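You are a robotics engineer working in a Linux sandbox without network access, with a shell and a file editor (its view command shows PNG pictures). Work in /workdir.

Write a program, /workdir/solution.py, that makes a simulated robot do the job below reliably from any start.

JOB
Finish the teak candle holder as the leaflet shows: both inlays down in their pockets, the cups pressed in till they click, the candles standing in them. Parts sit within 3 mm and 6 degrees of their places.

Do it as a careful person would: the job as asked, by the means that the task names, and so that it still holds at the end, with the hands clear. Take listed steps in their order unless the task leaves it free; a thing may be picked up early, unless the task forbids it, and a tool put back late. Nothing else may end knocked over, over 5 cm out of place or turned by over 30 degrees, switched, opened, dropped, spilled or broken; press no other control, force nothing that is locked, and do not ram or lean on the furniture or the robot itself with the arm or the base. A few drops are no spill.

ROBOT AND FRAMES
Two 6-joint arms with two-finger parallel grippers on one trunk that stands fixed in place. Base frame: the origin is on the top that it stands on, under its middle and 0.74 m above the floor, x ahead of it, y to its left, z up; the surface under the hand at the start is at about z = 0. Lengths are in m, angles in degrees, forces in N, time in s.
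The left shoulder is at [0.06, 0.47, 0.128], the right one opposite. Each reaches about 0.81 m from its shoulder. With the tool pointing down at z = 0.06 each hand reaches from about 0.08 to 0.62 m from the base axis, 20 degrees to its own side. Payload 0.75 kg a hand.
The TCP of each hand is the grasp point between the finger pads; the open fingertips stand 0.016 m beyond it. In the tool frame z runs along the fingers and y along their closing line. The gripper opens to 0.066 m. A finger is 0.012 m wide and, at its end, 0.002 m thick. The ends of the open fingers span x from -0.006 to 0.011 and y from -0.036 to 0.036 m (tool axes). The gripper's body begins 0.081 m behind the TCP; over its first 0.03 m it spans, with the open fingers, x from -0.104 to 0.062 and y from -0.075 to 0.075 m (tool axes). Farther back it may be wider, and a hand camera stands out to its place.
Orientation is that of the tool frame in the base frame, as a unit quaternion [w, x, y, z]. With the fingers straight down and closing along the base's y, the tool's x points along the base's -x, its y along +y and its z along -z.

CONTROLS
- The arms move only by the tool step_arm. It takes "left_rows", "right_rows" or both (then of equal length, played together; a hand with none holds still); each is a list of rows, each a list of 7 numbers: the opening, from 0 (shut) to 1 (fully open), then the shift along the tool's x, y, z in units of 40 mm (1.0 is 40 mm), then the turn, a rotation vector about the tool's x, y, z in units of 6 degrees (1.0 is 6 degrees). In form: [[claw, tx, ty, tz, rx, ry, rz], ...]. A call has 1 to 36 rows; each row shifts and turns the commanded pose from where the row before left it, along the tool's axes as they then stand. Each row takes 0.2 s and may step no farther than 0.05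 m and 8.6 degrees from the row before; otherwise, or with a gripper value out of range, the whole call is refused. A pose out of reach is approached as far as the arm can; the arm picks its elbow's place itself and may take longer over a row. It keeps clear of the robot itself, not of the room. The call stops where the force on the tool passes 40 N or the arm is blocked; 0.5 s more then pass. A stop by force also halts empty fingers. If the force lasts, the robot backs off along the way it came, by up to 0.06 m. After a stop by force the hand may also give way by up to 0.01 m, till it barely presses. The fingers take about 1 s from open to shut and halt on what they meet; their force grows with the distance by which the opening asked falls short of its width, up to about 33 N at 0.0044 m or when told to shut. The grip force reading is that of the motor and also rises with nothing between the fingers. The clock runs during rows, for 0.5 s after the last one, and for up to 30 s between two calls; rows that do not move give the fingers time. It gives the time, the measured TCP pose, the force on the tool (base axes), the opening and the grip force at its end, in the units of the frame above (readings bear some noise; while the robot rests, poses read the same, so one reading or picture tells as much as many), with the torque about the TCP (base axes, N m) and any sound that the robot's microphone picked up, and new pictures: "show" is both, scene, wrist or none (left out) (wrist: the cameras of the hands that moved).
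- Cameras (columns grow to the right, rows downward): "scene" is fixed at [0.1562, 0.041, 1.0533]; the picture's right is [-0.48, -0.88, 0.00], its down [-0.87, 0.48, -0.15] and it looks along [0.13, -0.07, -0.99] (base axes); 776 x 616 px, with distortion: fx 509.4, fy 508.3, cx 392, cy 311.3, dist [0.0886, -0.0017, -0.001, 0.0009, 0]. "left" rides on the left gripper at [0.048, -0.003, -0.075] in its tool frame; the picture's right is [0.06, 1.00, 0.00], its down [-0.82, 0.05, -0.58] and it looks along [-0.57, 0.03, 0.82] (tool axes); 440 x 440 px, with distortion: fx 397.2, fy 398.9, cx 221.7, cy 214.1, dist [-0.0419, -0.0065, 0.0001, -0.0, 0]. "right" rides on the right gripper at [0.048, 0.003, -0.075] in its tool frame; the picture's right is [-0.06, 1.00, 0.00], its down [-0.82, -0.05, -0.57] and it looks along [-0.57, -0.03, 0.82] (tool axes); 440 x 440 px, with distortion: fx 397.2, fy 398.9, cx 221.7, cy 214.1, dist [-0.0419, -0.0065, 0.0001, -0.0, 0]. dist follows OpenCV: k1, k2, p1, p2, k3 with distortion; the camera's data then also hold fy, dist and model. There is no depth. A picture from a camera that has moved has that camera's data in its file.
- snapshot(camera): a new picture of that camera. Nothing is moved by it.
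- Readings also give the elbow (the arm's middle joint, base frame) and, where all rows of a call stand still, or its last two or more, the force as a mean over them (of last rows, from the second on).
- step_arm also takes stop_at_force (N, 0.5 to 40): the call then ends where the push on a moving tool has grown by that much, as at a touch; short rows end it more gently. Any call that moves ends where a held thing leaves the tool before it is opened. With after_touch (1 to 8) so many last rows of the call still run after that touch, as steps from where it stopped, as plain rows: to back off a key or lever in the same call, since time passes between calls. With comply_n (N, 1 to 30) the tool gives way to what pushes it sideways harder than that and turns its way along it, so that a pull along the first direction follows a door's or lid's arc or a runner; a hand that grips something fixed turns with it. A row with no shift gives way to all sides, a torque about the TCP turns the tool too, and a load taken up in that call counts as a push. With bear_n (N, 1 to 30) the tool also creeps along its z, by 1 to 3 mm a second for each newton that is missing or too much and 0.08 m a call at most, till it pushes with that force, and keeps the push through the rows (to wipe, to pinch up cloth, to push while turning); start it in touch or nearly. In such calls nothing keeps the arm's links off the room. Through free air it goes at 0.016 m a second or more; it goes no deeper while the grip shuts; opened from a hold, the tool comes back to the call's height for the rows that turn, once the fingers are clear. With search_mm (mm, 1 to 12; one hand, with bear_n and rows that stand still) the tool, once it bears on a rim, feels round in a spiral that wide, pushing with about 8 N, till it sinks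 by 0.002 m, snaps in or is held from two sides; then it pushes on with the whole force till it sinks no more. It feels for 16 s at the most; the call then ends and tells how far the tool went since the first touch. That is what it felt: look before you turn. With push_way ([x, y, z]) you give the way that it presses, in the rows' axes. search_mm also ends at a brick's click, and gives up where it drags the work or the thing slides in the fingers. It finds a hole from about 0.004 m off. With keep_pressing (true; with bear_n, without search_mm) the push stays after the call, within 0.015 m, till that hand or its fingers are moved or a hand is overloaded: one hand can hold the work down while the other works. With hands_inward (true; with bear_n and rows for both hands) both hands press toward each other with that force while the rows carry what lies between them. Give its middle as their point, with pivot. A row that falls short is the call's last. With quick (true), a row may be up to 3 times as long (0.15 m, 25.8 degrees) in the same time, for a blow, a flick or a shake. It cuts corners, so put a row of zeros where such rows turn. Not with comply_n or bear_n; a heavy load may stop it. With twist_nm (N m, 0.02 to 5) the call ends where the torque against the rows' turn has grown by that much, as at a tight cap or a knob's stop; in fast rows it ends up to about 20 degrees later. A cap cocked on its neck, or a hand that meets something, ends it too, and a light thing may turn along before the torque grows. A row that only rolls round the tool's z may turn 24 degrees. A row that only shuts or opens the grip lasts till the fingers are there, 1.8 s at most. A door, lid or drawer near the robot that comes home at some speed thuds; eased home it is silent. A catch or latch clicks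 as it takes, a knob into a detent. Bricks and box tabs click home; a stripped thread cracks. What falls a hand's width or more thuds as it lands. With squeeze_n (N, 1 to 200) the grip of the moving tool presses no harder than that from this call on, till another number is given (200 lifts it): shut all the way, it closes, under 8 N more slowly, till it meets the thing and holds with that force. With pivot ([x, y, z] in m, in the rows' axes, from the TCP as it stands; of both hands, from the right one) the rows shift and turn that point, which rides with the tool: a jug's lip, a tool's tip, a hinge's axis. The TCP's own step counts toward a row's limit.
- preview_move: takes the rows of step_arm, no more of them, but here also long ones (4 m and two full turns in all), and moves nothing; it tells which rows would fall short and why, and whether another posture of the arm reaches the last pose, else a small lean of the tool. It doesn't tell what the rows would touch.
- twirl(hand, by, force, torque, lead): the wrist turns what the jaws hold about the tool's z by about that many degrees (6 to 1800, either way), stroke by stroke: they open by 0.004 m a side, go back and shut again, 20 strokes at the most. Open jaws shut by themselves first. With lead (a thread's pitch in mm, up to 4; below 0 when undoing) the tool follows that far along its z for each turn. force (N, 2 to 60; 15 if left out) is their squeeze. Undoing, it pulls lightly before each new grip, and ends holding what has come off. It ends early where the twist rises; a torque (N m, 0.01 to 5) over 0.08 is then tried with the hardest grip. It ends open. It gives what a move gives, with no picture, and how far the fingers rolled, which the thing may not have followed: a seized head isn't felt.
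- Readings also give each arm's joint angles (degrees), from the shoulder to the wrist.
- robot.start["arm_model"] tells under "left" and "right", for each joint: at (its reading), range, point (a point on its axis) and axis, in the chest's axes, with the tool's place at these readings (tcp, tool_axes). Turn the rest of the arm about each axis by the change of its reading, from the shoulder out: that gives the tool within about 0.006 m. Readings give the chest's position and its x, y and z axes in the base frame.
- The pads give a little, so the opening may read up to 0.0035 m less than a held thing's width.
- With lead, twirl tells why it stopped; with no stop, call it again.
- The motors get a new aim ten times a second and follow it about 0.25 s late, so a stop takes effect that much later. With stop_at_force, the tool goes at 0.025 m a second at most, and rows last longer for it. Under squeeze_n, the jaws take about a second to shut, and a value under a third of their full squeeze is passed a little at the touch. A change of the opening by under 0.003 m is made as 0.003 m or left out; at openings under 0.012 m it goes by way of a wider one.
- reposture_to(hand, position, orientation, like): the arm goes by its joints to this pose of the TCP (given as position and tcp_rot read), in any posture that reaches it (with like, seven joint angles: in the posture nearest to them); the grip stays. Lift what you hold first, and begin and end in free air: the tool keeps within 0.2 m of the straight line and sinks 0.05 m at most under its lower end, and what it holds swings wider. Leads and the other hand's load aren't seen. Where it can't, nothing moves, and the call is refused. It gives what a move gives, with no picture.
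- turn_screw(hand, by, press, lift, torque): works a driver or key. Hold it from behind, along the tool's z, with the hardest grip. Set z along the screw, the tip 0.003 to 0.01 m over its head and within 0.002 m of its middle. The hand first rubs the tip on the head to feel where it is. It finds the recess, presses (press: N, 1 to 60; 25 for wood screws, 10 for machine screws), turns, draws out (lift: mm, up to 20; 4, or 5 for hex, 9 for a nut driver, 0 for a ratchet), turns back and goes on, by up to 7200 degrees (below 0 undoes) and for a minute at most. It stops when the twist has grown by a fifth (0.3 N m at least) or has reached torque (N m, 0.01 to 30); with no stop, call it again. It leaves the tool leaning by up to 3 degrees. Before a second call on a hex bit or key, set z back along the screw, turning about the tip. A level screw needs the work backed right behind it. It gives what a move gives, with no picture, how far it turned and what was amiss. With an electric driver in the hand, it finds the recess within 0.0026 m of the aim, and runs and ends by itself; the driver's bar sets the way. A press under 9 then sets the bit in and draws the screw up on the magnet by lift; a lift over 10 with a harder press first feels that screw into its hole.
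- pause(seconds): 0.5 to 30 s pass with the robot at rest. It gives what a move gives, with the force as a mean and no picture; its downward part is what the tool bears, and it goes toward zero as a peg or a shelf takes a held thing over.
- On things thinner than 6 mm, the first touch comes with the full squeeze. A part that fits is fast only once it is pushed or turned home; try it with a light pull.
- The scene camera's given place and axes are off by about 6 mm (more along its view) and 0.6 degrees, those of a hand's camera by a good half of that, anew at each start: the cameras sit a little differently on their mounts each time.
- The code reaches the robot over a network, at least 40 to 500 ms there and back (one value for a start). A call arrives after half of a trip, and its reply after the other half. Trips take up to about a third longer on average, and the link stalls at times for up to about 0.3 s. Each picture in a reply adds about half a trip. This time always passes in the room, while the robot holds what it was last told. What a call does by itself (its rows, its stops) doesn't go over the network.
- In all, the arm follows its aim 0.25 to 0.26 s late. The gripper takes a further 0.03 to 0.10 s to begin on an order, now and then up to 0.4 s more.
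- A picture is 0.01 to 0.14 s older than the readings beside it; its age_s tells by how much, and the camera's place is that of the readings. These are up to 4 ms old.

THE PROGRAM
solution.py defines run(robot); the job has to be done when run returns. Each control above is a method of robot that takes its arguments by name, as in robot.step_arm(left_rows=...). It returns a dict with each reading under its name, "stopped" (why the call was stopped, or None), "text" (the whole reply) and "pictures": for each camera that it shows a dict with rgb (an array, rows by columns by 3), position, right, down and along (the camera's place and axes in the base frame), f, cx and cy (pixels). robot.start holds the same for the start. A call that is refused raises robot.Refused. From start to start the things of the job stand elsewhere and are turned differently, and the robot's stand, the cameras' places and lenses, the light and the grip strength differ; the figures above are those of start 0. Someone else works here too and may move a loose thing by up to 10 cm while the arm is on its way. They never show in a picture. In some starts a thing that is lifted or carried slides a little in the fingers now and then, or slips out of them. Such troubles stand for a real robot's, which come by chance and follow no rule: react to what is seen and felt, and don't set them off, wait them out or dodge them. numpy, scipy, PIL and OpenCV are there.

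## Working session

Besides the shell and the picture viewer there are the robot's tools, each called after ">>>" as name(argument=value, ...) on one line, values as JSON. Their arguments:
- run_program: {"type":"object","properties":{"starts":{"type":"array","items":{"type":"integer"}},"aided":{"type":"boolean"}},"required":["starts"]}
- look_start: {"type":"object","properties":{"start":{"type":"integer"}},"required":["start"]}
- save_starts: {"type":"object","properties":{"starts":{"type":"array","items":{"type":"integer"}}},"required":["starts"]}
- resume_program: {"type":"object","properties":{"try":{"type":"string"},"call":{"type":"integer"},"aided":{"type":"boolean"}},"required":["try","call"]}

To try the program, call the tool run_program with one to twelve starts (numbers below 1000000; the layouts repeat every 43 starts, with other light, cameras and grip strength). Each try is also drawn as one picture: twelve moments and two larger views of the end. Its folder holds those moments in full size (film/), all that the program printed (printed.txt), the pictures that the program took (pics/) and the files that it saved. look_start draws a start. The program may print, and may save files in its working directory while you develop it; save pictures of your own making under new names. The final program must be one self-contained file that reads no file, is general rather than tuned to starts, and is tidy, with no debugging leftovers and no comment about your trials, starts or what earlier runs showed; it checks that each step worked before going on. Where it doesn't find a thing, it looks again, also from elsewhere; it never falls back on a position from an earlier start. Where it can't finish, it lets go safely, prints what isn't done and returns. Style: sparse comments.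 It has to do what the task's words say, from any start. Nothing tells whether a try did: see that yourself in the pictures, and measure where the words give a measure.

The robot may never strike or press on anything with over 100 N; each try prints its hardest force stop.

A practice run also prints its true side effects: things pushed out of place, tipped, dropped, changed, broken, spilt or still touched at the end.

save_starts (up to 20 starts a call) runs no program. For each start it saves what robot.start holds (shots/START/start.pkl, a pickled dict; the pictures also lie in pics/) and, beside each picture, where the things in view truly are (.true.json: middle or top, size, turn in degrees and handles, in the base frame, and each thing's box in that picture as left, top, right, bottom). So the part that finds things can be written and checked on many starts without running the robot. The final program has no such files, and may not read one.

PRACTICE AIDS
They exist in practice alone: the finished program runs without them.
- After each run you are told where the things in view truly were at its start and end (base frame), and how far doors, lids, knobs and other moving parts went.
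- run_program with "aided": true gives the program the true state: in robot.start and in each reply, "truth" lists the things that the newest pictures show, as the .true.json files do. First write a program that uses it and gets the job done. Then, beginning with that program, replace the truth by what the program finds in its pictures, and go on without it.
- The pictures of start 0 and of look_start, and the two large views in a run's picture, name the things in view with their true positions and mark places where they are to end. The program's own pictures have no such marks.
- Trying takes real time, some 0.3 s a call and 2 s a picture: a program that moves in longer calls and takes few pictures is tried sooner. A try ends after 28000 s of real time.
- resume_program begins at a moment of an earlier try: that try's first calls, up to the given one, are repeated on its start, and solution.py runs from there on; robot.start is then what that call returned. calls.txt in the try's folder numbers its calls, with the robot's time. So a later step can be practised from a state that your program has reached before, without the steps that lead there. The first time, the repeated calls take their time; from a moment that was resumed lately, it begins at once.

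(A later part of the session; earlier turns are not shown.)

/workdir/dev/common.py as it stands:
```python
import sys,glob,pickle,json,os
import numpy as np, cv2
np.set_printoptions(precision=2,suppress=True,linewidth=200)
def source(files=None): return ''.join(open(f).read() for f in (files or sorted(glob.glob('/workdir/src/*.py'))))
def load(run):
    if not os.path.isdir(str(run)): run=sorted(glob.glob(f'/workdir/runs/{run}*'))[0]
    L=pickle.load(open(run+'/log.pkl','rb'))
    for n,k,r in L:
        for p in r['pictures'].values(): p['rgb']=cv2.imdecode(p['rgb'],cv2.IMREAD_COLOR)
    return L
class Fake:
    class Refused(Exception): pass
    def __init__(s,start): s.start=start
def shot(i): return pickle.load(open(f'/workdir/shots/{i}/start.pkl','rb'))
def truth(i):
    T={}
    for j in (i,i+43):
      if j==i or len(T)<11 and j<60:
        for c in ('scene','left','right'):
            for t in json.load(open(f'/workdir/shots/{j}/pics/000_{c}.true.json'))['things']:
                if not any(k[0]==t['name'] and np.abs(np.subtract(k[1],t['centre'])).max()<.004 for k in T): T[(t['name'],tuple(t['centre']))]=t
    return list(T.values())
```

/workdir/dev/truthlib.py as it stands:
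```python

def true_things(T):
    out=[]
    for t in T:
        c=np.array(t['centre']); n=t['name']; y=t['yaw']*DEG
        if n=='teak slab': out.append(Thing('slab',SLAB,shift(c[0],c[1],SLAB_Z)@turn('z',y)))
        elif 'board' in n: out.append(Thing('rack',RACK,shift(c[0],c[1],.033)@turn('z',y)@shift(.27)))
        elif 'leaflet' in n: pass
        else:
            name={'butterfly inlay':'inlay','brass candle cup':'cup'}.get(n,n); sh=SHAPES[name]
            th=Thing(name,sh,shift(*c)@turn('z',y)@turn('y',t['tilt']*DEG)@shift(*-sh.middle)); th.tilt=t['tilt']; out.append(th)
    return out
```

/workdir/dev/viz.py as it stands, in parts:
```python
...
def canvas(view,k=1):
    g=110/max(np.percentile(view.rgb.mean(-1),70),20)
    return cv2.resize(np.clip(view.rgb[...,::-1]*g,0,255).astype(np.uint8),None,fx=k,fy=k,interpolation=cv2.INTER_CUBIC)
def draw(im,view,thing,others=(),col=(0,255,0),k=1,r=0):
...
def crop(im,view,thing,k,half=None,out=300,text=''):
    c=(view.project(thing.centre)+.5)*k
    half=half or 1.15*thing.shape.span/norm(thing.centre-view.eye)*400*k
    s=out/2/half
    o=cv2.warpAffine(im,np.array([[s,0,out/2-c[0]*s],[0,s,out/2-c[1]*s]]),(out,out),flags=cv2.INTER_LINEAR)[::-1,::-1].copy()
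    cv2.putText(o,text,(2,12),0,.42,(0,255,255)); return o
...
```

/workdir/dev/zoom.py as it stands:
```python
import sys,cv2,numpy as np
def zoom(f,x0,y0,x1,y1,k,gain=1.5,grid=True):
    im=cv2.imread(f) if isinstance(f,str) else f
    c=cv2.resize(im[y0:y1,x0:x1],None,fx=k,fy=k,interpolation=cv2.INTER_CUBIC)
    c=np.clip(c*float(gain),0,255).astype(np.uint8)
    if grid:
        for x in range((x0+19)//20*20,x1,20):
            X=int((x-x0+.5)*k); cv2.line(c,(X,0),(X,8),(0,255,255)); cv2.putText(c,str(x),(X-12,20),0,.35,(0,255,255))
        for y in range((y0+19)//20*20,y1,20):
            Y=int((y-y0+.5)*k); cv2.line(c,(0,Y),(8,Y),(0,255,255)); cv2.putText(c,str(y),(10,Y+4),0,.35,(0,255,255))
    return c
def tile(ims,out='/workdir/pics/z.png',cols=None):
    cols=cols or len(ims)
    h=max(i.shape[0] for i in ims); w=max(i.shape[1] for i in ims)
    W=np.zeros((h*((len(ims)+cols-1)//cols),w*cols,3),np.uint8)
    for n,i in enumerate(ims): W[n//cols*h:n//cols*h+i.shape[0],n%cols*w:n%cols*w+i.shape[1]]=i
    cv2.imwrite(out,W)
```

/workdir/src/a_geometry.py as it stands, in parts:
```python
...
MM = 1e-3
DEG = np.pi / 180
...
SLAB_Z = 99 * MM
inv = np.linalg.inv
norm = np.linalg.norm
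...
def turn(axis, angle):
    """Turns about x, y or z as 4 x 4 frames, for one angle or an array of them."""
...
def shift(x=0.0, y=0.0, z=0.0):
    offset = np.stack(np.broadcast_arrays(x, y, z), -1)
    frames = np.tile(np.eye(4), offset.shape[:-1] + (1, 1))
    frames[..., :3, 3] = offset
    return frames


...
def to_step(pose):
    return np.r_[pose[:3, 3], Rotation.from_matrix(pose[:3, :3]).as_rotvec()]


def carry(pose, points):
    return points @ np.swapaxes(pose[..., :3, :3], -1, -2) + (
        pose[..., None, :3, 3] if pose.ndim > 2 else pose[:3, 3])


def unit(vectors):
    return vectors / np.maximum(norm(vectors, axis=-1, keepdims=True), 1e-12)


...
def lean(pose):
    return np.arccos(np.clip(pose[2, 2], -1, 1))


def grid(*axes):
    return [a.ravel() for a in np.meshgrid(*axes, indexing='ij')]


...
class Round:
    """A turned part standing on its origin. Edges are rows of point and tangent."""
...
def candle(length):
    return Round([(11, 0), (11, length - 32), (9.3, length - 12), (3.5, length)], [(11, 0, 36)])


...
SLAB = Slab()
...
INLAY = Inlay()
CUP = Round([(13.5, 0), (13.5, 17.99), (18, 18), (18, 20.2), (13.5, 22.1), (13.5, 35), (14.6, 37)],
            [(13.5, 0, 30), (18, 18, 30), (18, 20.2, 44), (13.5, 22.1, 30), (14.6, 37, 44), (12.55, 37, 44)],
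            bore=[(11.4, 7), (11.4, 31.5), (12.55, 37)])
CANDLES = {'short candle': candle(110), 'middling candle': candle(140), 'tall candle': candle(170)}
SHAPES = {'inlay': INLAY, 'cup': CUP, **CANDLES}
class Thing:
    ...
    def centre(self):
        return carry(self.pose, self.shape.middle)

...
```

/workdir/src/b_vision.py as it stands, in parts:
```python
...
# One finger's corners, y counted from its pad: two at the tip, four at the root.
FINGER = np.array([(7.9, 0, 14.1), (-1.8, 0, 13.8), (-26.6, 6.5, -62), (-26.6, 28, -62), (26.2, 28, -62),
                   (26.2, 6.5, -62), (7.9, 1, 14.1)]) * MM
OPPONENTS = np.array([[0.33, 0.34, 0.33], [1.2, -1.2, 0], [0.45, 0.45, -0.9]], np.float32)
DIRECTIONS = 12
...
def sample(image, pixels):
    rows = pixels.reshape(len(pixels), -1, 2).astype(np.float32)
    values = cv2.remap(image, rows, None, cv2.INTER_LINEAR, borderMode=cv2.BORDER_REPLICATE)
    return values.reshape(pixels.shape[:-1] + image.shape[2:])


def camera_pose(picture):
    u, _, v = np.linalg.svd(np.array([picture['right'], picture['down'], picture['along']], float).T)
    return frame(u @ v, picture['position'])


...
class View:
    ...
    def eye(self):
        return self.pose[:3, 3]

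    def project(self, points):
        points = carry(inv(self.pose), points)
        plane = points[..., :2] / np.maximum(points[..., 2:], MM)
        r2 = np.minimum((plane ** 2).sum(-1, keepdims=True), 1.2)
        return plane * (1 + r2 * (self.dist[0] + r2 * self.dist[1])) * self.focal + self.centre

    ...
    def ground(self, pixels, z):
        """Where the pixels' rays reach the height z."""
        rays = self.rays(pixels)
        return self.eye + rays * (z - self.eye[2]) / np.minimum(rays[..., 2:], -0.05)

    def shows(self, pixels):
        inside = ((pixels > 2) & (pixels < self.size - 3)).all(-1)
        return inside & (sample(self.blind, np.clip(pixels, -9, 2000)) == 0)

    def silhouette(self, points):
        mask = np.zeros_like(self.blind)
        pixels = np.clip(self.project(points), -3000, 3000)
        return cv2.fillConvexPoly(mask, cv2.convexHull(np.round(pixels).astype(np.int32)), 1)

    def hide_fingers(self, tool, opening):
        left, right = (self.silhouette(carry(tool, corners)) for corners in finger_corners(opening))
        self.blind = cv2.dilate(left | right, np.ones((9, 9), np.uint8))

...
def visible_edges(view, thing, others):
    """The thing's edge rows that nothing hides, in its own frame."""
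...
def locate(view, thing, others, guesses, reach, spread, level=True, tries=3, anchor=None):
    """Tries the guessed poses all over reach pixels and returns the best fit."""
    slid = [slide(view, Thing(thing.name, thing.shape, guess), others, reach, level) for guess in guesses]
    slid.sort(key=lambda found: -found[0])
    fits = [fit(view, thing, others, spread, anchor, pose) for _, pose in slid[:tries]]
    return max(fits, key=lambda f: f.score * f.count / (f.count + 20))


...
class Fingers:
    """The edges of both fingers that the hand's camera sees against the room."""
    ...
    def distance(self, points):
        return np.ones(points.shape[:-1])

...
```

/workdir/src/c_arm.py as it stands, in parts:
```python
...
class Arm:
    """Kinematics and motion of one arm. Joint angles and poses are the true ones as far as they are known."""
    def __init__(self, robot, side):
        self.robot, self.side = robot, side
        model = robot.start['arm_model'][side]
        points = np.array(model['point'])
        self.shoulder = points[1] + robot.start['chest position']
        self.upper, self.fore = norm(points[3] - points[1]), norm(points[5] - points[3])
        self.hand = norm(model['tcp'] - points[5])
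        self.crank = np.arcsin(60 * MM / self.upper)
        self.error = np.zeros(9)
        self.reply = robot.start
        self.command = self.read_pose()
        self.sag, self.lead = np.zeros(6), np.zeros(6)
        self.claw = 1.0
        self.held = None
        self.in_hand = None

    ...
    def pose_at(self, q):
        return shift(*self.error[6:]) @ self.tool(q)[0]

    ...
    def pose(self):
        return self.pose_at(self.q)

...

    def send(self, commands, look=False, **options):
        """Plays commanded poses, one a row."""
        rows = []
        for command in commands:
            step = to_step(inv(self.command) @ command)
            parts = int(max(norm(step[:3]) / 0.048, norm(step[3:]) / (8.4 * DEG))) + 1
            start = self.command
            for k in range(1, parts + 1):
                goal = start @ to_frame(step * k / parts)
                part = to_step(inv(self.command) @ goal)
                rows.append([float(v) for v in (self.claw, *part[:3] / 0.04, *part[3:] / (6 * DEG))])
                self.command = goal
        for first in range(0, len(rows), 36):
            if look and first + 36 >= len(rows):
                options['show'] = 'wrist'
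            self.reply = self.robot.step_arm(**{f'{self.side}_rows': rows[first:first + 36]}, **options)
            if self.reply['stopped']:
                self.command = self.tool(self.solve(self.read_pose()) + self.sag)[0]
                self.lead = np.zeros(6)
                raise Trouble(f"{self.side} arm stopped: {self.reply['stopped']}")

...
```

```bash
cd /workdir && python3 - <<'E'
p='/workdir/src/b_vision.py'; s=open(p).read()
a=s.index("FINGER = np.array"); b=s.index("OPPONENTS")
s=s[:a]+'''FINGER = np.array([(8.3, 0, 15.7), (-1.4, 0, 15.4), (-26.6, 6.5, -60.2), (-26.6, 28, -60.2), (26.2, 28, -60.5),
                   (26.2, 6.5, -60.5), (8.3, 1, 15.7)]) * MM
'''+s[b:]
s+='''

def find_mount(picture, tool, opening):
    """The camera's true place on the hand, from where it sees the fingers."""
    mount = inv(tool) @ camera_pose(picture)
    guesses = [shift(*mount[:3, 2] * depth) for depth in np.arange(-11, 11.1, 1.25) * MM]
    found = locate(View(picture, mount), Thing('fingers', Fingers(opening), np.eye(4)), [], guesses, 55,
                   [3 * MM] * 3 + [0.35 * DEG] * 3, level=False, anchor=mount)
    return inv(found.pose) @ mount, found.score
'''
open(p,'w').write(s)
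p='/workdir/src/c_arm.py'; s=open(p).read()
s=s.replace('''        self.held = None
''','''        self.mount, self.mount_score = find_mount(robot.start['pictures'][side], self.command, self.opening)
        self.held = None
''')
s=s.replace('''    def send(self''','''    def view(self):
        """The hand camera's picture of this moment."""
        if self.side not in self.reply['pictures']:
            self.send([self.command], look=True)
        view = View(self.reply['pictures'][self.side], self.pose @ self.mount)
        view.hide_fingers(self.pose, self.opening)
        return view

    def send(self''')
open(p,'w').write(s)
E
cat > src/d_scene.py <<'E'


# ---------------------------------------------------------------- what stands where

JOINT_DOUBT = np.array([0.6, 0.8, 1.0, 1.5, 2.5, 1.5]) * DEG
JOINT_PLAY = np.array([0.15, 0.2, 0.25, 0.35, 0.45, 0.35]) * DEG


def about(point, motion):
    return shift(*point) @ motion @ shift(*-np.asarray(point))


class Scene:
    """Keeps the things' poses, and a Kalman filter over both arms' reading errors and the slab's place."""

    def __init__(self, robot):
        self.arms = [Arm(robot, side) for side in ('left', 'right')]
        self.slab = self.rack = None
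        self.loose, self.fitted = [], []
        doubt = np.r_[JOINT_DOUBT, [2 * MM] * 3]
        self.covariance = np.diag(np.r_[doubt, doubt, 0, 0, 0] ** 2)

    def things(self, *but):
        known = [self.slab, self.rack] + self.loose + self.fitted
        return [t for t in known if t is not None and t not in but]

    def set_slab(self, pose):
        self.slab = Thing('slab', SLAB, pose)
        self.covariance[18:] = self.covariance[:, 18:] = 0
        self.covariance[18:, 18:] = np.diag([0.02, 0.02, 4 * DEG]) ** 2

    def sight_slab(self, view, others, wide=True):
        """The slab's fit in this view and the frame that its covariance is about, or None."""
        edges = visible_edges(view, self.slab, others)
        points = carry(self.slab.pose, edges[edges[:, 6] == 1, :3])
        if len(points):
            points = points[view.shows(view.project(points))]
        if len(points) < 25 or view.eye[2] < SLAB_Z + 0.04:
            return None
        middle = points.mean(0)
        ray = middle - view.eye
        turns, scales = grid(np.arange(-2, 3) * 2 * DEG, np.arange(-2, 3) * 0.025) if wide else ([0], [0])
        guesses = [shift(*ray * s) @ about(middle, turn('z', a)) @ self.slab.pose for a, s in zip(turns, scales)]
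        found = locate(view, self.slab, others, guesses, (0.02 if wide else 0.008) * view.focal[0] / norm(ray),
                       [0.02] * 3 + [4 * DEG] * 3, level=False, anchor=shift(*middle))
        return (found, shift(*middle)) if found.score > 0.45 and found.count > 40 else None

    def calibrate(self, arm, found, anchor):
        first, q = 9 * self.arms.index(arm), arm.q
        slab = self.slab.pose

        def change(state):
            tool = shift(*state[first + 6:first + 9]) @ arm.pose_at(q + state[first:first + 6])
            moved = shift(*state[18:20]) @ slab @ turn('z', state[20])
            return to_step(inv(anchor) @ arm.pose_at(q) @ inv(tool) @ moved @ inv(slab) @ anchor)

        slopes = np.array([change(1e-5 * row) / 1e-5 for row in np.eye(21)]).T
        joints = slopes[:, first:first + 6]
        noise = 4 * found.covariance + joints * JOINT_PLAY ** 2 @ joints.T + np.diag([MM / 2] * 3 + [DEG / 5] * 3) ** 2
        miss = to_step(inv(anchor) @ found.pose @ inv(slab) @ anchor)
        spread = inv(slopes @ self.covariance @ slopes.T + noise)
        surprise = np.sqrt(miss @ spread @ miss)
        if surprise < 8:
            gain = self.covariance @ slopes.T @ spread
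            state = gain @ miss
            self.covariance = (np.eye(21) - gain @ slopes) @ self.covariance
            for k, each in enumerate(self.arms):
                each.error = each.error + state[9 * k:9 * k + 9]
            self.slab.pose = shift(*state[18:20]) @ slab @ turn('z', state[20])
        return surprise, miss
E
cat > dev/t_slab.py <<'E'
import sys; sys.path.insert(0,'dev')
from common import *
exec(source()); exec(open('dev/viz.py').read()); exec(open('dev/truthlib.py').read())
import time
ims=[];OUT={}
for s in (3,12,20,28,31,42):
    L=load(f'runs/007_start{s}'); sc=Scene(Fake(L[0][2])); T=true_things(L[0][2]['truth'])
    t0=[t for t in T if t.name=='slab'][0]; sc.set_slab(t0.pose.copy()); oth=[t for t in T if t is not t0]
    for i,(n,k,r) in enumerate(L):
        for arm in sc.arms:
            if arm.side not in r['pictures']: continue
            arm.reply=r; v=arm.view(); c=time.time(); g=sc.sight_slab(v,oth)
            if g:
                su,m=sc.calibrate(arm,*g)
                if s in(3,31) or su>4: print(s,i,arm.side[0],'%.2f %d su %.1f'%(g[0].score,g[0].count,su),m*[1e3,1e3,1e3,57,57,57],np.sqrt(np.diag(g[0].covariance))*[1e3,1e3,1e3,57,57,57],'%.2f'%(time.time()-c))
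    print(s,'slab',to_step(sc.slab.pose@inv(t0.pose))[5]*57,(sc.slab.pose-t0.pose)[:2,3]*1e3,[a.error*np.r_[[57]*6,[1e3]*3] for a in sc.arms])
    OUT[s]=[a.error for a in sc.arms]
pickle.dump(OUT,open('dev/err007.pkl','wb'))
E
python3 dev/t_slab.py
```

```text
3 0 r 0.88 281 su 3.2 [-15.07  16.46  -0.77   4.28   2.99   1.46] [0.15 0.13 0.41 0.38 0.39 0.14] 0.40
3 3 l 0.90 247 su 2.3 [-6.27 -8.34 -0.47 -0.96 -1.01 -3.66] [0.79 0.95 1.19 0.42 0.37 0.11] 0.39
3 4 l 0.87 356 su 1.1 [-1.67 -0.2  -2.22 -0.24 -0.24 -0.2 ] [0.28 0.68 0.85 0.4  0.29 0.12] 0.41
3 7 r 0.88 356 su 1.8 [ 0.21  3.3  -1.98  1.07  0.69  0.48] [0.45 0.13 0.63 0.33 0.35 0.15] 0.41
3 8 r 0.90 196 su 1.2 [ 1.09 -1.63  1.25  0.58  0.22  0.13] [0.14 0.07 0.29 0.43 0.32 0.09] 0.41
3 9 r 0.91 208 su 0.9 [-1.13 -0.57  0.75  0.38  0.22  0.01] [0.11 0.06 0.23 0.37 0.33 0.08] 0.39
3 10 r 0.80 107 su 1.0 [-0.52  1.15  1.09  1.25  0.06  0.54] [0.08 0.13 0.48 1.09 1.04 0.24] 0.36
3 11 r 0.79 55 su 1.5 [ 0.84  3.09  2.61  0.97  0.21 -0.52] [0.91 2.18 1.27 1.17 0.84 1.84] 0.42
3 28 l 0.88 289 su 1.4 [ 3.3   2.59  0.02 -0.18 -0.41  0.23] [0.16 0.21 0.26 0.27 0.21 0.06] 0.41
3 29 l 0.83 203 su 1.4 [ 1.78  2.27  1.15 -0.18 -0.47  0.19] [0.19 0.34 0.33 0.28 0.21 0.13] 0.37
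3 slab -0.7090447242324931 [-1.83 -3.89] [array([ 0.09,  0.04, -0.54, -0.78,  1.35, -2.78,  0.8 , -1.1 ,  0.49]), array([ 1.11,  0.2 , -0.11, -4.8 ,  1.32,  2.3 , -0.78,  1.14,  0.26])]
12 slab -0.6790380809415433 [-6.3  -0.02] [array([-0.43, -0.33,  0.15, -1.25, -0.45, -0.32, -1.02,  1.7 , -0.56]), array([-1.07, -0.08, -0.08,  1.45,  3.29,  0.69,  1.09, -1.7 ,  0.24])]
20 slab 0.6717188055338874 [4.96 1.75] [array([-0.02, -0.1 ,  0.12,  0.84, -0.45, -1.5 , -0.21, -0.68,  0.07]), array([-0.28, -0.08, -0.15,  0.65, -0.6 ,  3.05,  0.16,  0.66,  0.36])]
28 slab 0.6524390261001045 [3.38 0.83] [array([ 0.55, -0.11,  0.01, -0.48,  0.58, -1.04,  0.48,  0.84, -0.14]), array([ 0.14, -0.01, -0.08,  0.25, -1.32, -1.55, -0.51, -0.85, -0.18])]
31 0 r 0.87 282 su 1.9 [-9.71 -1.25 -4.59  0.75  3.32  1.44] [0.2  0.09 0.5  0.35 0.6  0.13] 0.40
31 3 l 0.86 257 su 2.7 [-10.19  -3.52   0.68  -2.83   2.51   1.29] [0.55 0.6  0.99 0.33 0.5  0.18] 0.39
31 4 l 0.84 354 su 1.6 [-1.31 -1.91 -0.85 -1.16  0.66 -0.38] [0.13 0.42 0.68 0.26 0.57 0.08] 0.41
31 7 r 0.88 337 su 1.7 [-0.35  1.85 -1.44  0.92  1.46  0.06] [0.26 0.1  0.43 0.3  0.39 0.17] 0.41
31 8 r 0.64 77 su 1.6 [ 4.55 -4.54  0.51 -0.62 -0.75 -0.48] [0.26 0.3  0.73 1.21 1.17 0.79] 0.54
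31 9 r 0.91 211 su 1.1 [-0.64 -0.77  1.53  0.45  0.48 -0.09] [0.06 0.09 0.21 0.22 0.47 0.08] 0.51
31 10 r 0.91 344 su 1.2 [-0.74  1.29  1.66  0.55  0.53 -0.2 ] [0.06 0.14 0.21 0.11 0.32 0.05] 0.54
31 13 r 0.89 350 su 1.4 [-2.35  3.43  0.73  0.44  0.19 -0.05] [0.09 0.74 0.59 0.17 0.37 0.07] 0.58
31 29 l 0.87 281 su 1.3 [-1.01  0.79  0.65 -0.43  0.19  0.14] [0.08 0.15 0.24 0.12 0.41 0.06] 0.44
31 30 l 0.88 171 su 1.0 [-1.06  1.37  0.7  -0.05  0.27  0.16] [0.12 0.13 0.26 0.24 0.39 0.14] 0.41
31 31 l 0.69 74 su 0.9 [-0.34  2.04 -0.09  0.1  -0.12 -0.15] [0.42 0.66 0.95 0.82 0.89 1.57] 0.36
31 slab 0.9312186495900496 [3.12 2.12] [array([-0.46,  0.17, -0.17,  3.6 ,  1.21,  1.25,  0.56, -1.58,  0.69]), array([ 1.26,  0.4 , -0.66, -3.19, -0.77,  0.69, -0.59,  1.56,  0.44])]
42 slab -0.19130379579487997 [-5.53  3.38] [array([ 0.83, -0.59,  0.22, -1.88,  1.76, -0.76,  0.03,  1.68,  0.03]), array([-0.83, -0.73,  0.45,  3.37,  1.36, -0.84,  0.02, -1.71,  0.1 ])]
```

```bash
cd /workdir && sed -i 's/^JOINT_DOUBT = .*/JOINT_DOUBT = np.array([0.8, 0.8, 0.9, 2.6, 2.0, 2.0]) * DEG/' src/d_scene.py && cat > dev/t_parts.py <<'E'
import sys; sys.path.insert(0,'dev')
from common import *
exec(source()); exec(open('dev/viz.py').read()); exec(open('dev/truthlib.py').read())
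E=pickle.load(open('dev/err007.pkl','rb')); ims={}; COL=[]; GT=[]
def guesses(t):
    c=t.centre
    if t.shape is INLAY and t.tilt>5:
        lay=turn('y',t.tilt*DEG) if t.tilt>60 else np.eye(4)
        tl=[np.eye(4)] if t.tilt>60 else [turn('z',b)@turn('y',t.tilt*DEG)@turn('z',-b) for b in np.arange(0,360,45)*DEG]
        return [shift(*c)@k@turn('z',a)@lay@shift(*-INLAY.middle) for a in np.arange(0,180,10)*DEG for k in tl]
    if t.shape is CUP and t.tilt>5: return [shift(*c)@turn('z',a)@turn('y',77*DEG)@shift(*-CUP.middle) for a in np.arange(0,360,10)*DEG]
    return [t.pose]
for s in (3,12,20,28,31,42):
    L=load(f'runs/007_start{s}'); sc=Scene(Fake(L[0][2])); T=true_things(L[0][2]['truth'])
    for a,e in zip(sc.arms,E[s]): a.error=e
    for i,(n,k,r) in enumerate(L):
        for arm in sc.arms:
            if arm.side not in r['pictures']: continue
            arm.reply=r; v=arm.view(); labels=np.zeros((440,440),np.uint8); found=[]
            for t in T:
                oth=[o for o in T if o is not t]
                if t.name=='rack': continue
                d=norm(t.centre-v.eye); cz=carry(inv(v.pose),t.centre)[2]
                if cz<.03 or not v.shows(v.project(t.centre[None]))[0] or d>.45: continue
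                if t.name=='slab':
                    sc.slab=t; g=sc.sight_slab(v,oth)
                    if g: found.append(Thing('slab',SLAB,g[0].pose))
                    continue
                f=locate(v,t,oth,guesses(t),.014*400/d,[.02,.02,.004]+[(2 if t.tilt<5 else 200)*DEG]*2+[9],tries=5)
                u=Thing(t.name,t.shape,f.pose)
                if f.count>25:
                    found.append(u); GT.append((s,i,arm.side,t.name,t.tilt,f,d,t.centre))
                    key=('tip' if t.tilt>5 else t.name[-3:]); ims.setdefault(key,[]).append((d,crop(draw(canvas(v,3),v,u,oth,k=3,r=1),v,u,3,out=230,text='%d/%d %.2f %d d%d t%d'%(s,i,f.score,f.count,d*1e3,lean(f.pose)/DEG))))
            for u in sorted(found,key=lambda u:-norm(u.centre-v.eye)):
                m=v.silhouette(carry(u.pose,u.shape.hull)); labels[cv2.dilate(m,np.ones((5,5)))>0]=255
                labels[cv2.erode(m,np.ones((5,5)))>0]=['slab','inlay','cup','short candle','middling candle','tall candle'].index(u.name)+1
            labels[v.blind>0]=255
            yy,xx=np.mgrid[:440,:440]; G=v.ground(np.dstack([xx,yy]),.005)
            bg=labels==0; labels[bg]=255
            far=np.min([t.distance(v.ground(np.dstack([xx,yy])[::4,::4],z)) for t in T for z in(.01,.03,.06,.09,.13)],0)>.025; far=np.kron(far,np.ones((4,4),bool))
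            labels[bg&far&(G[...,0]>.22)&(G[...,0]<.5)&(abs(G[...,1])<.37)]=7
            labels[bg&far&(G[...,0]>.07)&(G[...,0]<.16)&(abs(G[...,1])<.33)]=8
            COL.append((s,i,arm.side,v.rgb.astype(np.uint8),labels))
pickle.dump(COL,open('dev/col007.pkl','wb')); pickle.dump([g[:5]+(tuple(g[5]),)+g[6:] for g in GT],open('dev/gt007.pkl','wb'))
out=[]
for k,l in ims.items():
    l.sort(key=lambda e:e[0]); print(k,len(l)); out+=[l[j][1] for j in np.linspace(0,len(l)-1,16 if k=='tip' else 8).astype(int)]
tile(out,cols=8)
E
python3 dev/t_slab.py | grep slab; python3 dev/t_parts.py
```

```text
3 slab -0.6167857010359469 [-2.6  -3.38] [array([ 0.05, -0.07, -0.37, -0.82,  1.28, -2.93,  0.52, -0.8 ,  0.43]), array([ 1.34,  0.18, -0.04, -4.92,  1.26,  2.45, -0.49,  0.83,  0.31])]
12 slab -0.7857757364043483 [-6.   -0.46] [array([-0.44, -0.28,  0.1 , -1.28, -0.48, -0.23, -0.66,  1.6 , -0.49]), array([-1.27, -0.11,  0.  ,  1.54,  3.23,  0.59,  0.72, -1.6 ,  0.37])]
20 slab 0.6119291975748953 [4.79 1.54] [array([-0.07, -0.09,  0.1 ,  0.87, -0.44, -1.51, -0.14, -0.61,  0.04]), array([-0.29, -0.09, -0.16,  0.69, -0.57,  3.15,  0.09,  0.59,  0.33])]
28 slab 0.726164850271431 [3.67 0.94] [array([ 0.62, -0.12,  0.03, -0.54,  0.56, -1.06,  0.3 ,  0.81, -0.11]), array([ 0.14,  0.01, -0.14,  0.25, -1.3 , -1.63, -0.34, -0.82, -0.24])]
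31 slab 0.8948435879563057 [2.7  2.32] [array([-0.55,  0.1 , -0.06,  3.75,  1.15,  1.22,  0.35, -1.36,  0.57]), array([ 1.44,  0.34, -0.55, -3.32, -0.85,  0.89, -0.38,  1.33,  0.47])]
42 slab -0.0274639242834146 [-4.29  3.72] [array([ 1.05, -0.58,  0.21, -2.04,  1.68, -0.73,  0.05,  1.59,  0.07]), array([-1.02, -0.64,  0.38,  3.48,  1.24, -1.12, -0.01, -1.63,  0.11])]
lay 32
dle 82
tip 39
cup 82
```

View /workdir/pics/z.png

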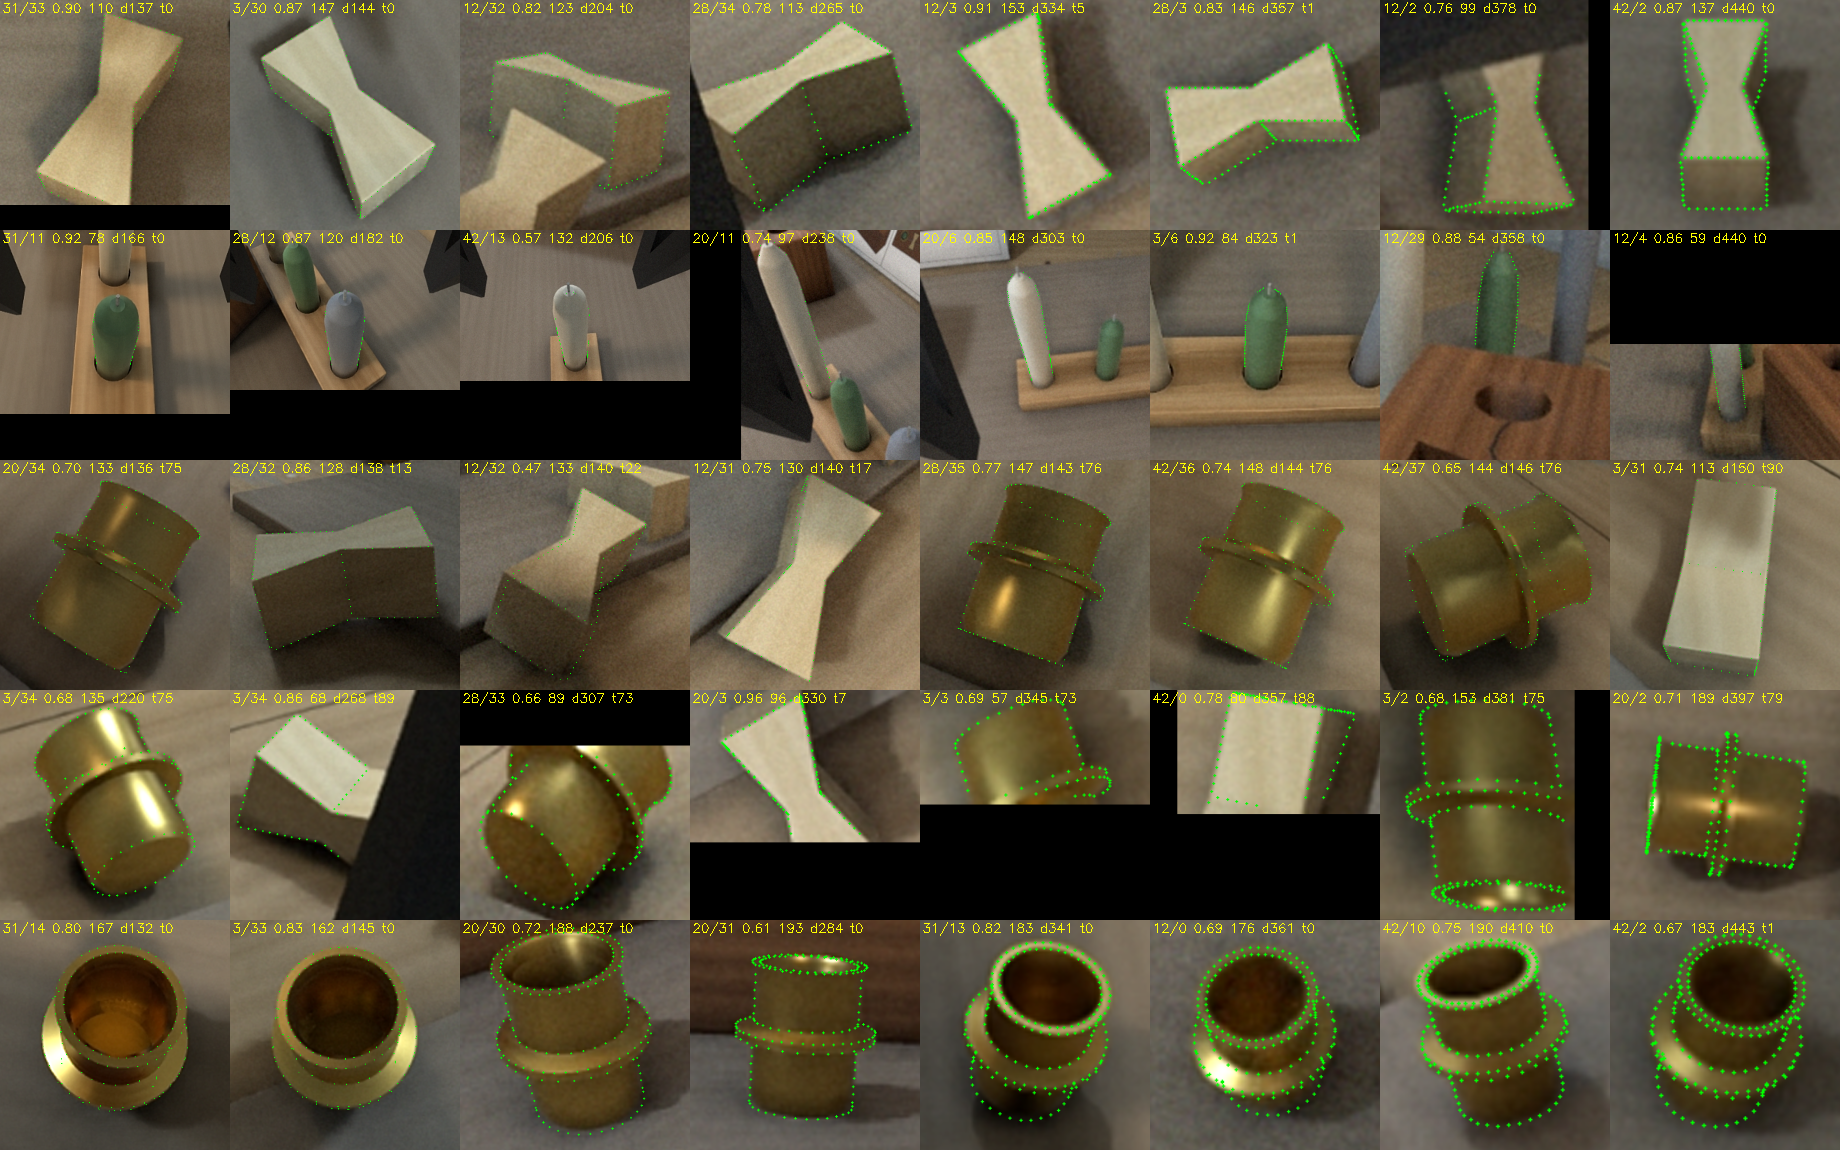

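```bash
cd /workdir && cat > dev/t_prof.py <<'E'
import sys; sys.path.insert(0,'dev')
from common import *
exec(source()); exec(open('dev/viz.py').read())
E=pickle.load(open('dev/err007.pkl','rb')); GT=pickle.load(open('dev/gt007.pkl','rb')); C={}
def getview(s,i,side):
    if s not in C:
        L=load(f'runs/007_start{s}'); sc=Scene(Fake(L[0][2])); C[s]=(L,sc)
        for a,e in zip(sc.arms,E[s]): a.error=e
    L,sc=C[s]; arm=sc.arms[side=='right']; arm.reply=L[i][2]; return arm.view()
def rect(v,pose,shape,z0,z1,k=11):
    e=carry(inv(pose),v.eye); a=np.arctan2(e[1],e[0]); 
    r,z=np.meshgrid(np.arange(-20,20,1/k)*MM,np.arange(z1,z0,-1/k)*MM); aw=np.hypot(e[0],e[1])
    aa=a+np.sign(r)*np.arccos(abs(r)/aw)
    im=sample(v.rgb,v.project(carry(pose,np.dstack([abs(r)*np.cos(aa),abs(r)*np.sin(aa),z]))))
    im=np.clip(im[...,::-1]*130/np.percentile(im.mean(-1),80),0,255).astype(np.uint8).copy()
    for sg in(1,-1):
        for zz in np.arange(0,shape.height*1e3+.1,.5):
            cv2.circle(im,(int((20+sg*np.interp(zz*MM,shape.levels,shape.radii)*1e3)*k),int((z1-zz)*k)),1,(0,255,0),-1)
    return im
if __name__=='__main__':
  ims=[]
  for s,i,side,name,tilt,f,d,c in GT:
    if (s,i) in((20,34),(28,35),(42,36),(3,35)) and name=='cup' and tilt>5: ims.append(rect(getview(s,i,side),f[0],CUP,-3,41))
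  cand=[]
  for g in GT:
    if 'candle' in g[3] and g[5][1]>.75:
        v=getview(*g[:3]); sh=SHAPES[g[3]]; top=carry(g[5][0],np.array([0,0,sh.height])); r=unit(v.eye-top)
        if v.shows(v.project(top[None]+[0,0,.01]))[0]: cand.append((norm(v.eye-top)/np.hypot(r[0],r[1])**2,g))
  cand.sort(key=lambda e:e[0])
  for _,g in cand[:4]:
    sh=SHAPES[g[3]]; ims.append(rect(getview(*g[:3]),g[5][0],sh,sh.height*1e3-35,sh.height*1e3+9))
  tile(ims,cols=4)
E
python3 dev/t_prof.py
cat > dev/t_col.py <<'E'
import sys; sys.path.insert(0,'dev')
from common import *
COL=pickle.load(open('dev/col007.pkl','rb'))
N=['slab','inlay','cup','short','mid','tall','board','table']; cols=[(0,0,200),(0,200,0),(0,200,255),(0,100,0),(255,0,0),(200,200,200),(90,90,90),(200,0,200)]
ims=[]
for mode in (0,1):
  im=np.full((800,900,3),255,np.uint8); rng=np.random.default_rng(0)
  ref={}
  for s,i,side,rgb,lab in COL:
    l=np.log(cv2.GaussianBlur(rgb.astype(np.float32),(0,0),1.5)+4)
    if (lab==7).sum()>20000: ref.setdefault((s,side),[]).append(np.median(l[lab==7],0))
  if mode==0: print({k:(np.median(v,0)@np.array([[1,-1,0],[0,1,-1]]).T).round(2).tolist() for k,v in ref.items()})
  for s,i,side,rgb,lab in COL:
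    l=np.log(cv2.GaussianBlur(rgb.astype(np.float32),(0,0),1.5)+4)
    if mode: l=l-np.median(ref[s,side],0)
    for k in range(8):
        p=l[lab==k+1]
        if len(p)<30: continue
        for q in p[rng.integers(len(p),size=25)]: cv2.circle(im,(int(250+(q[1]-q[2])*400),int(600-(q[0]-q[1])*700)),1,cols[k],-1)
  for a in np.arange(-.4,1.7,.2): cv2.putText(im,'%.1f'%a,(int(240+a*400),790),0,.4,(0,0,0))
  for a in np.arange(-.2,.9,.1): cv2.putText(im,'%.1f'%a,(0,int(604-a*700)),0,.4,(0,0,0))
  ims.append(im)
cv2.imwrite('pics/y.png',np.hstack(ims))
E
python3 dev/t_col.py
```

```text
{(3, 'left'): [0.02, 0.08], (3, 'right'): [0.08, 0.13], (12, 'left'): [0.06, 0.11], (12, 'right'): [0.1, 0.13], (20, 'left'): [0.05, 0.07], (20, 'right'): [0.09, 0.11], (28, 'left'): [0.05, 0.13], (28, 'right'): [0.07, 0.11], (31, 'left'): [0.08, 0.16], (31, 'right'): [0.12, 0.19], (42, 'left'): [0.05, 0.1], (42, 'right'): [0.1, 0.12]}
```

View /workdir/pics/z.png

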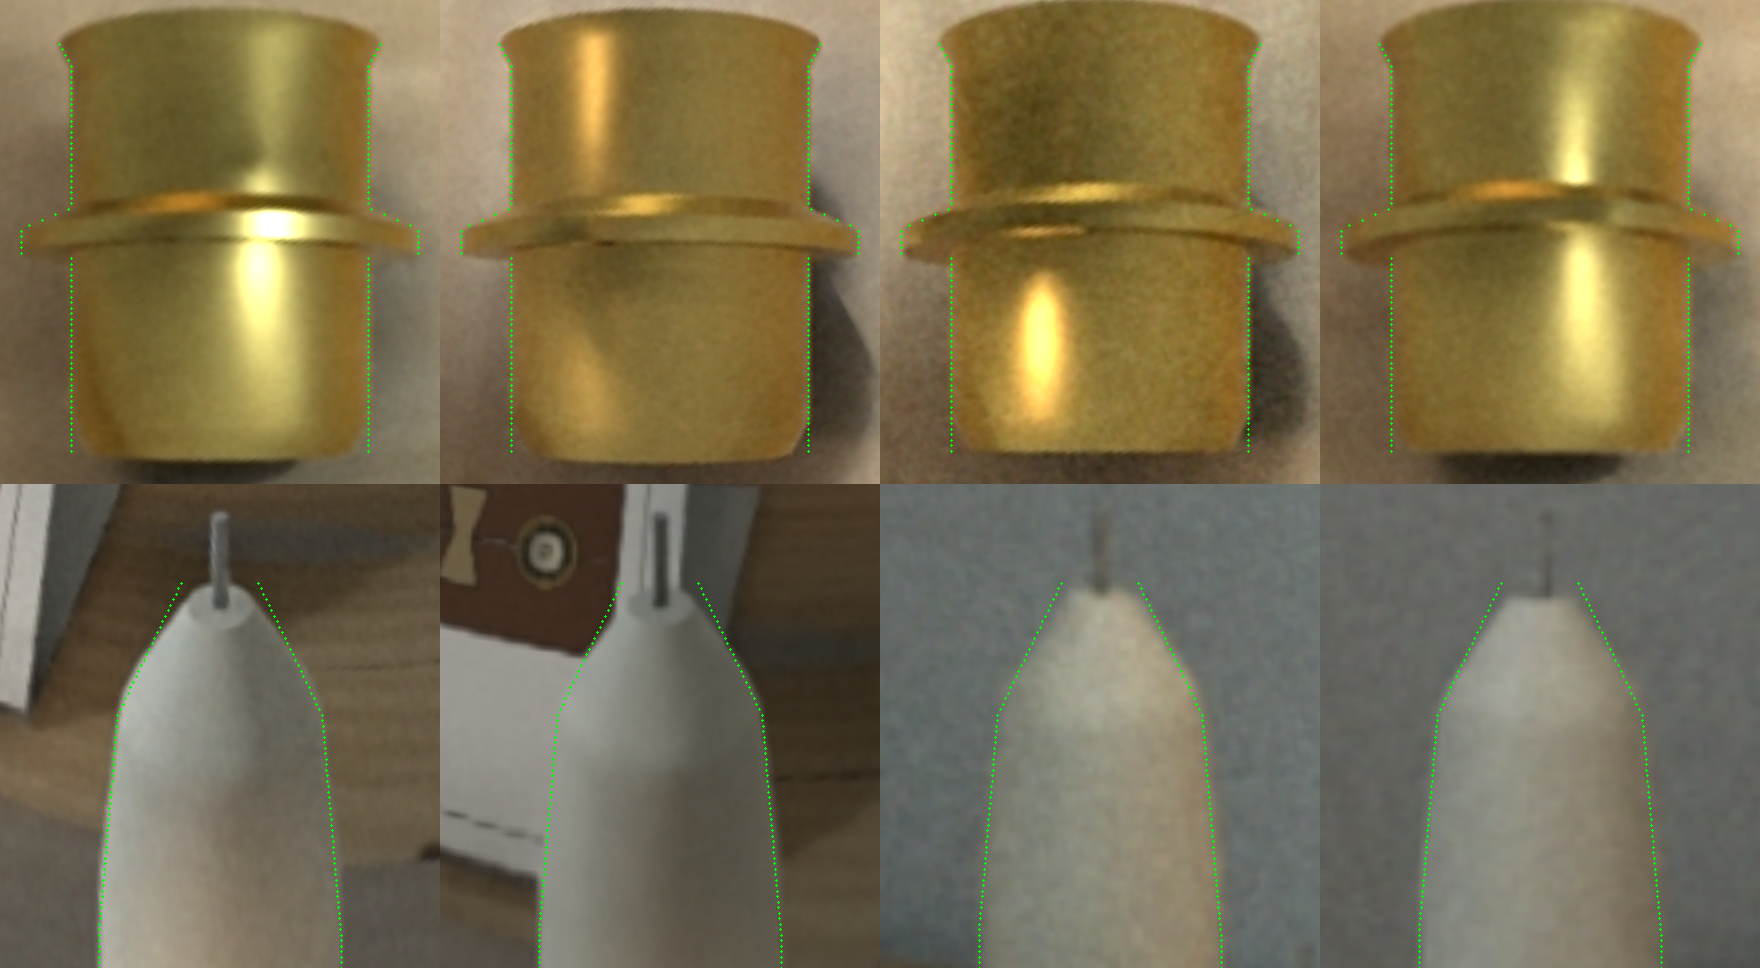

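View /workdir/pics/y.png

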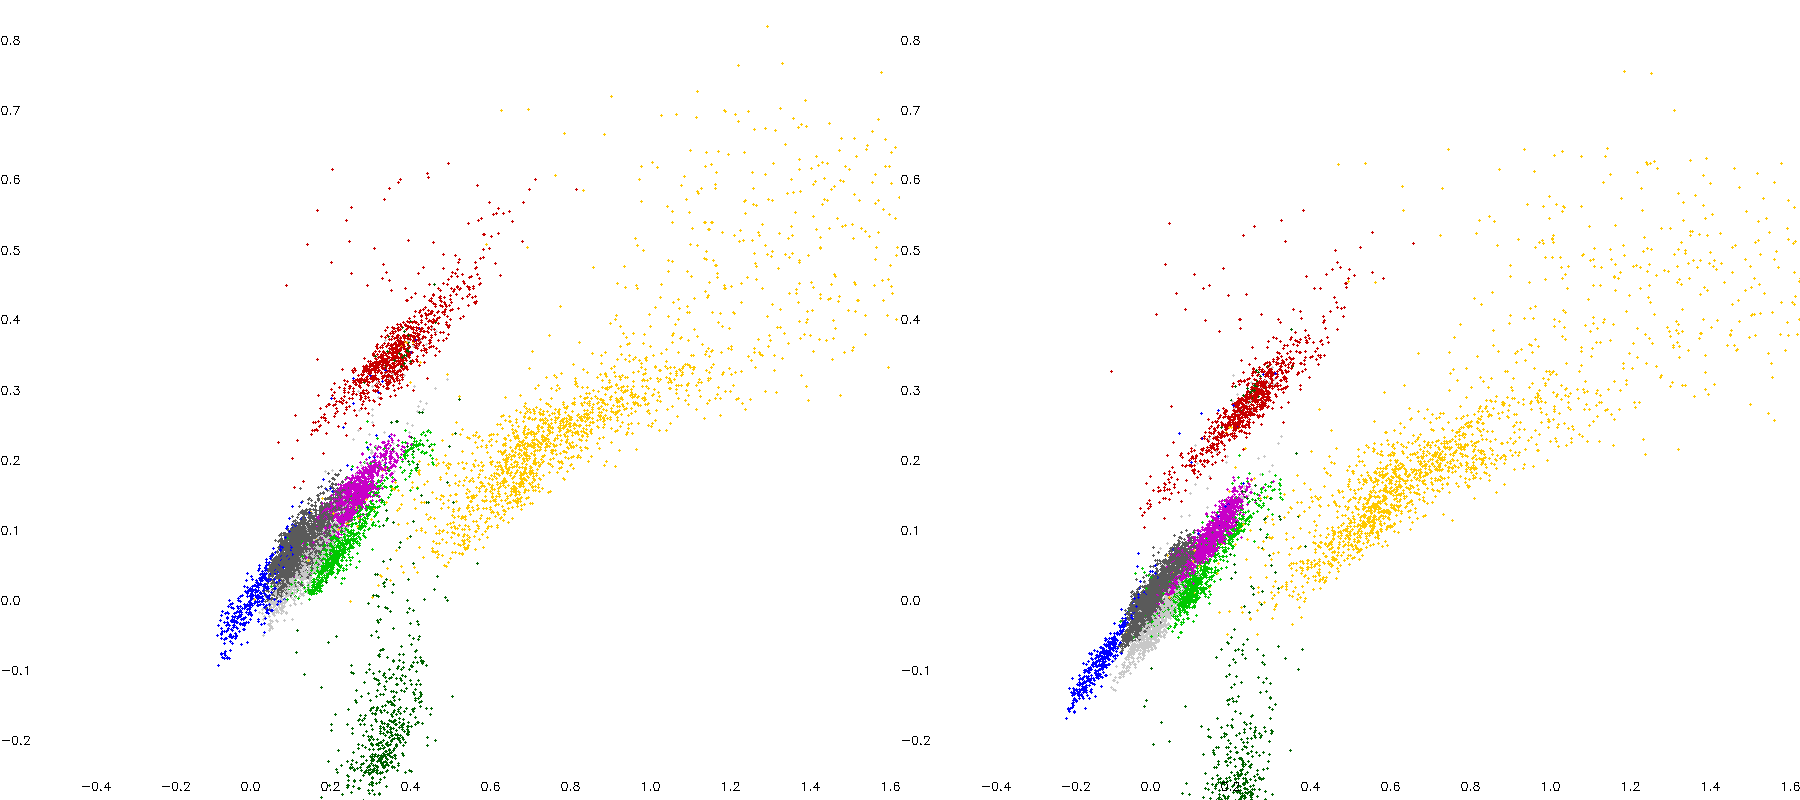

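```bash
cd /workdir && python3 - <<'E'
p='/workdir/src/a_geometry.py'; s=open(p).read()
s=s.replace("(9.3, length - 12), (3.5, length)]","(9.3, length - 10), (3, length)]")
s=s.replace("CUP = Round([(13.5, 0), (13.5, 17.99)","CUP = Round([(12, 0), (13.4, 3), (13.4, 17.99)").replace("[(13.5, 0, 30), (18, 18, 30)","[(12, 0, 30), (18, 18, 30)")
open(p,'w').write(s)
E
cat > dev/t_tint.py <<'E'
import sys; sys.path.insert(0,'dev')
from common import *
from zoom import tile
COL=pickle.load(open('dev/col007.pkl','rb')); ims=[]
P=[c[3] for c in COL if (c[0],c[1],c[2]) in((3,2,'left'),(12,3,'left'),(42,0,'left'),(31,3,'left'),(28,3,'left'),(20,3,'left'),(12,6,'right'))]
P+=[shot(i)['pictures']['left']['rgb'] for i in(7,8)]
for rgb in P:
    l=np.log(cv2.GaussianBlur(rgb.astype(np.float32),(0,0),2)+4); h=l[...,0]-1.68*l[...,1]+.68*l[...,2]
    ims.append(cv2.resize(np.clip(rgb[::-1,::-1,::-1]*1.6,0,255).astype(np.uint8),(300,300)))
    ims.append(cv2.resize(cv2.applyColorMap(np.clip(128+h[::-1,::-1]*900,0,255).astype(np.uint8),cv2.COLORMAP_JET),(300,300)))
tile(ims,cols=6)
E
python3 dev/t_tint.py
```

```text
(no output)
```

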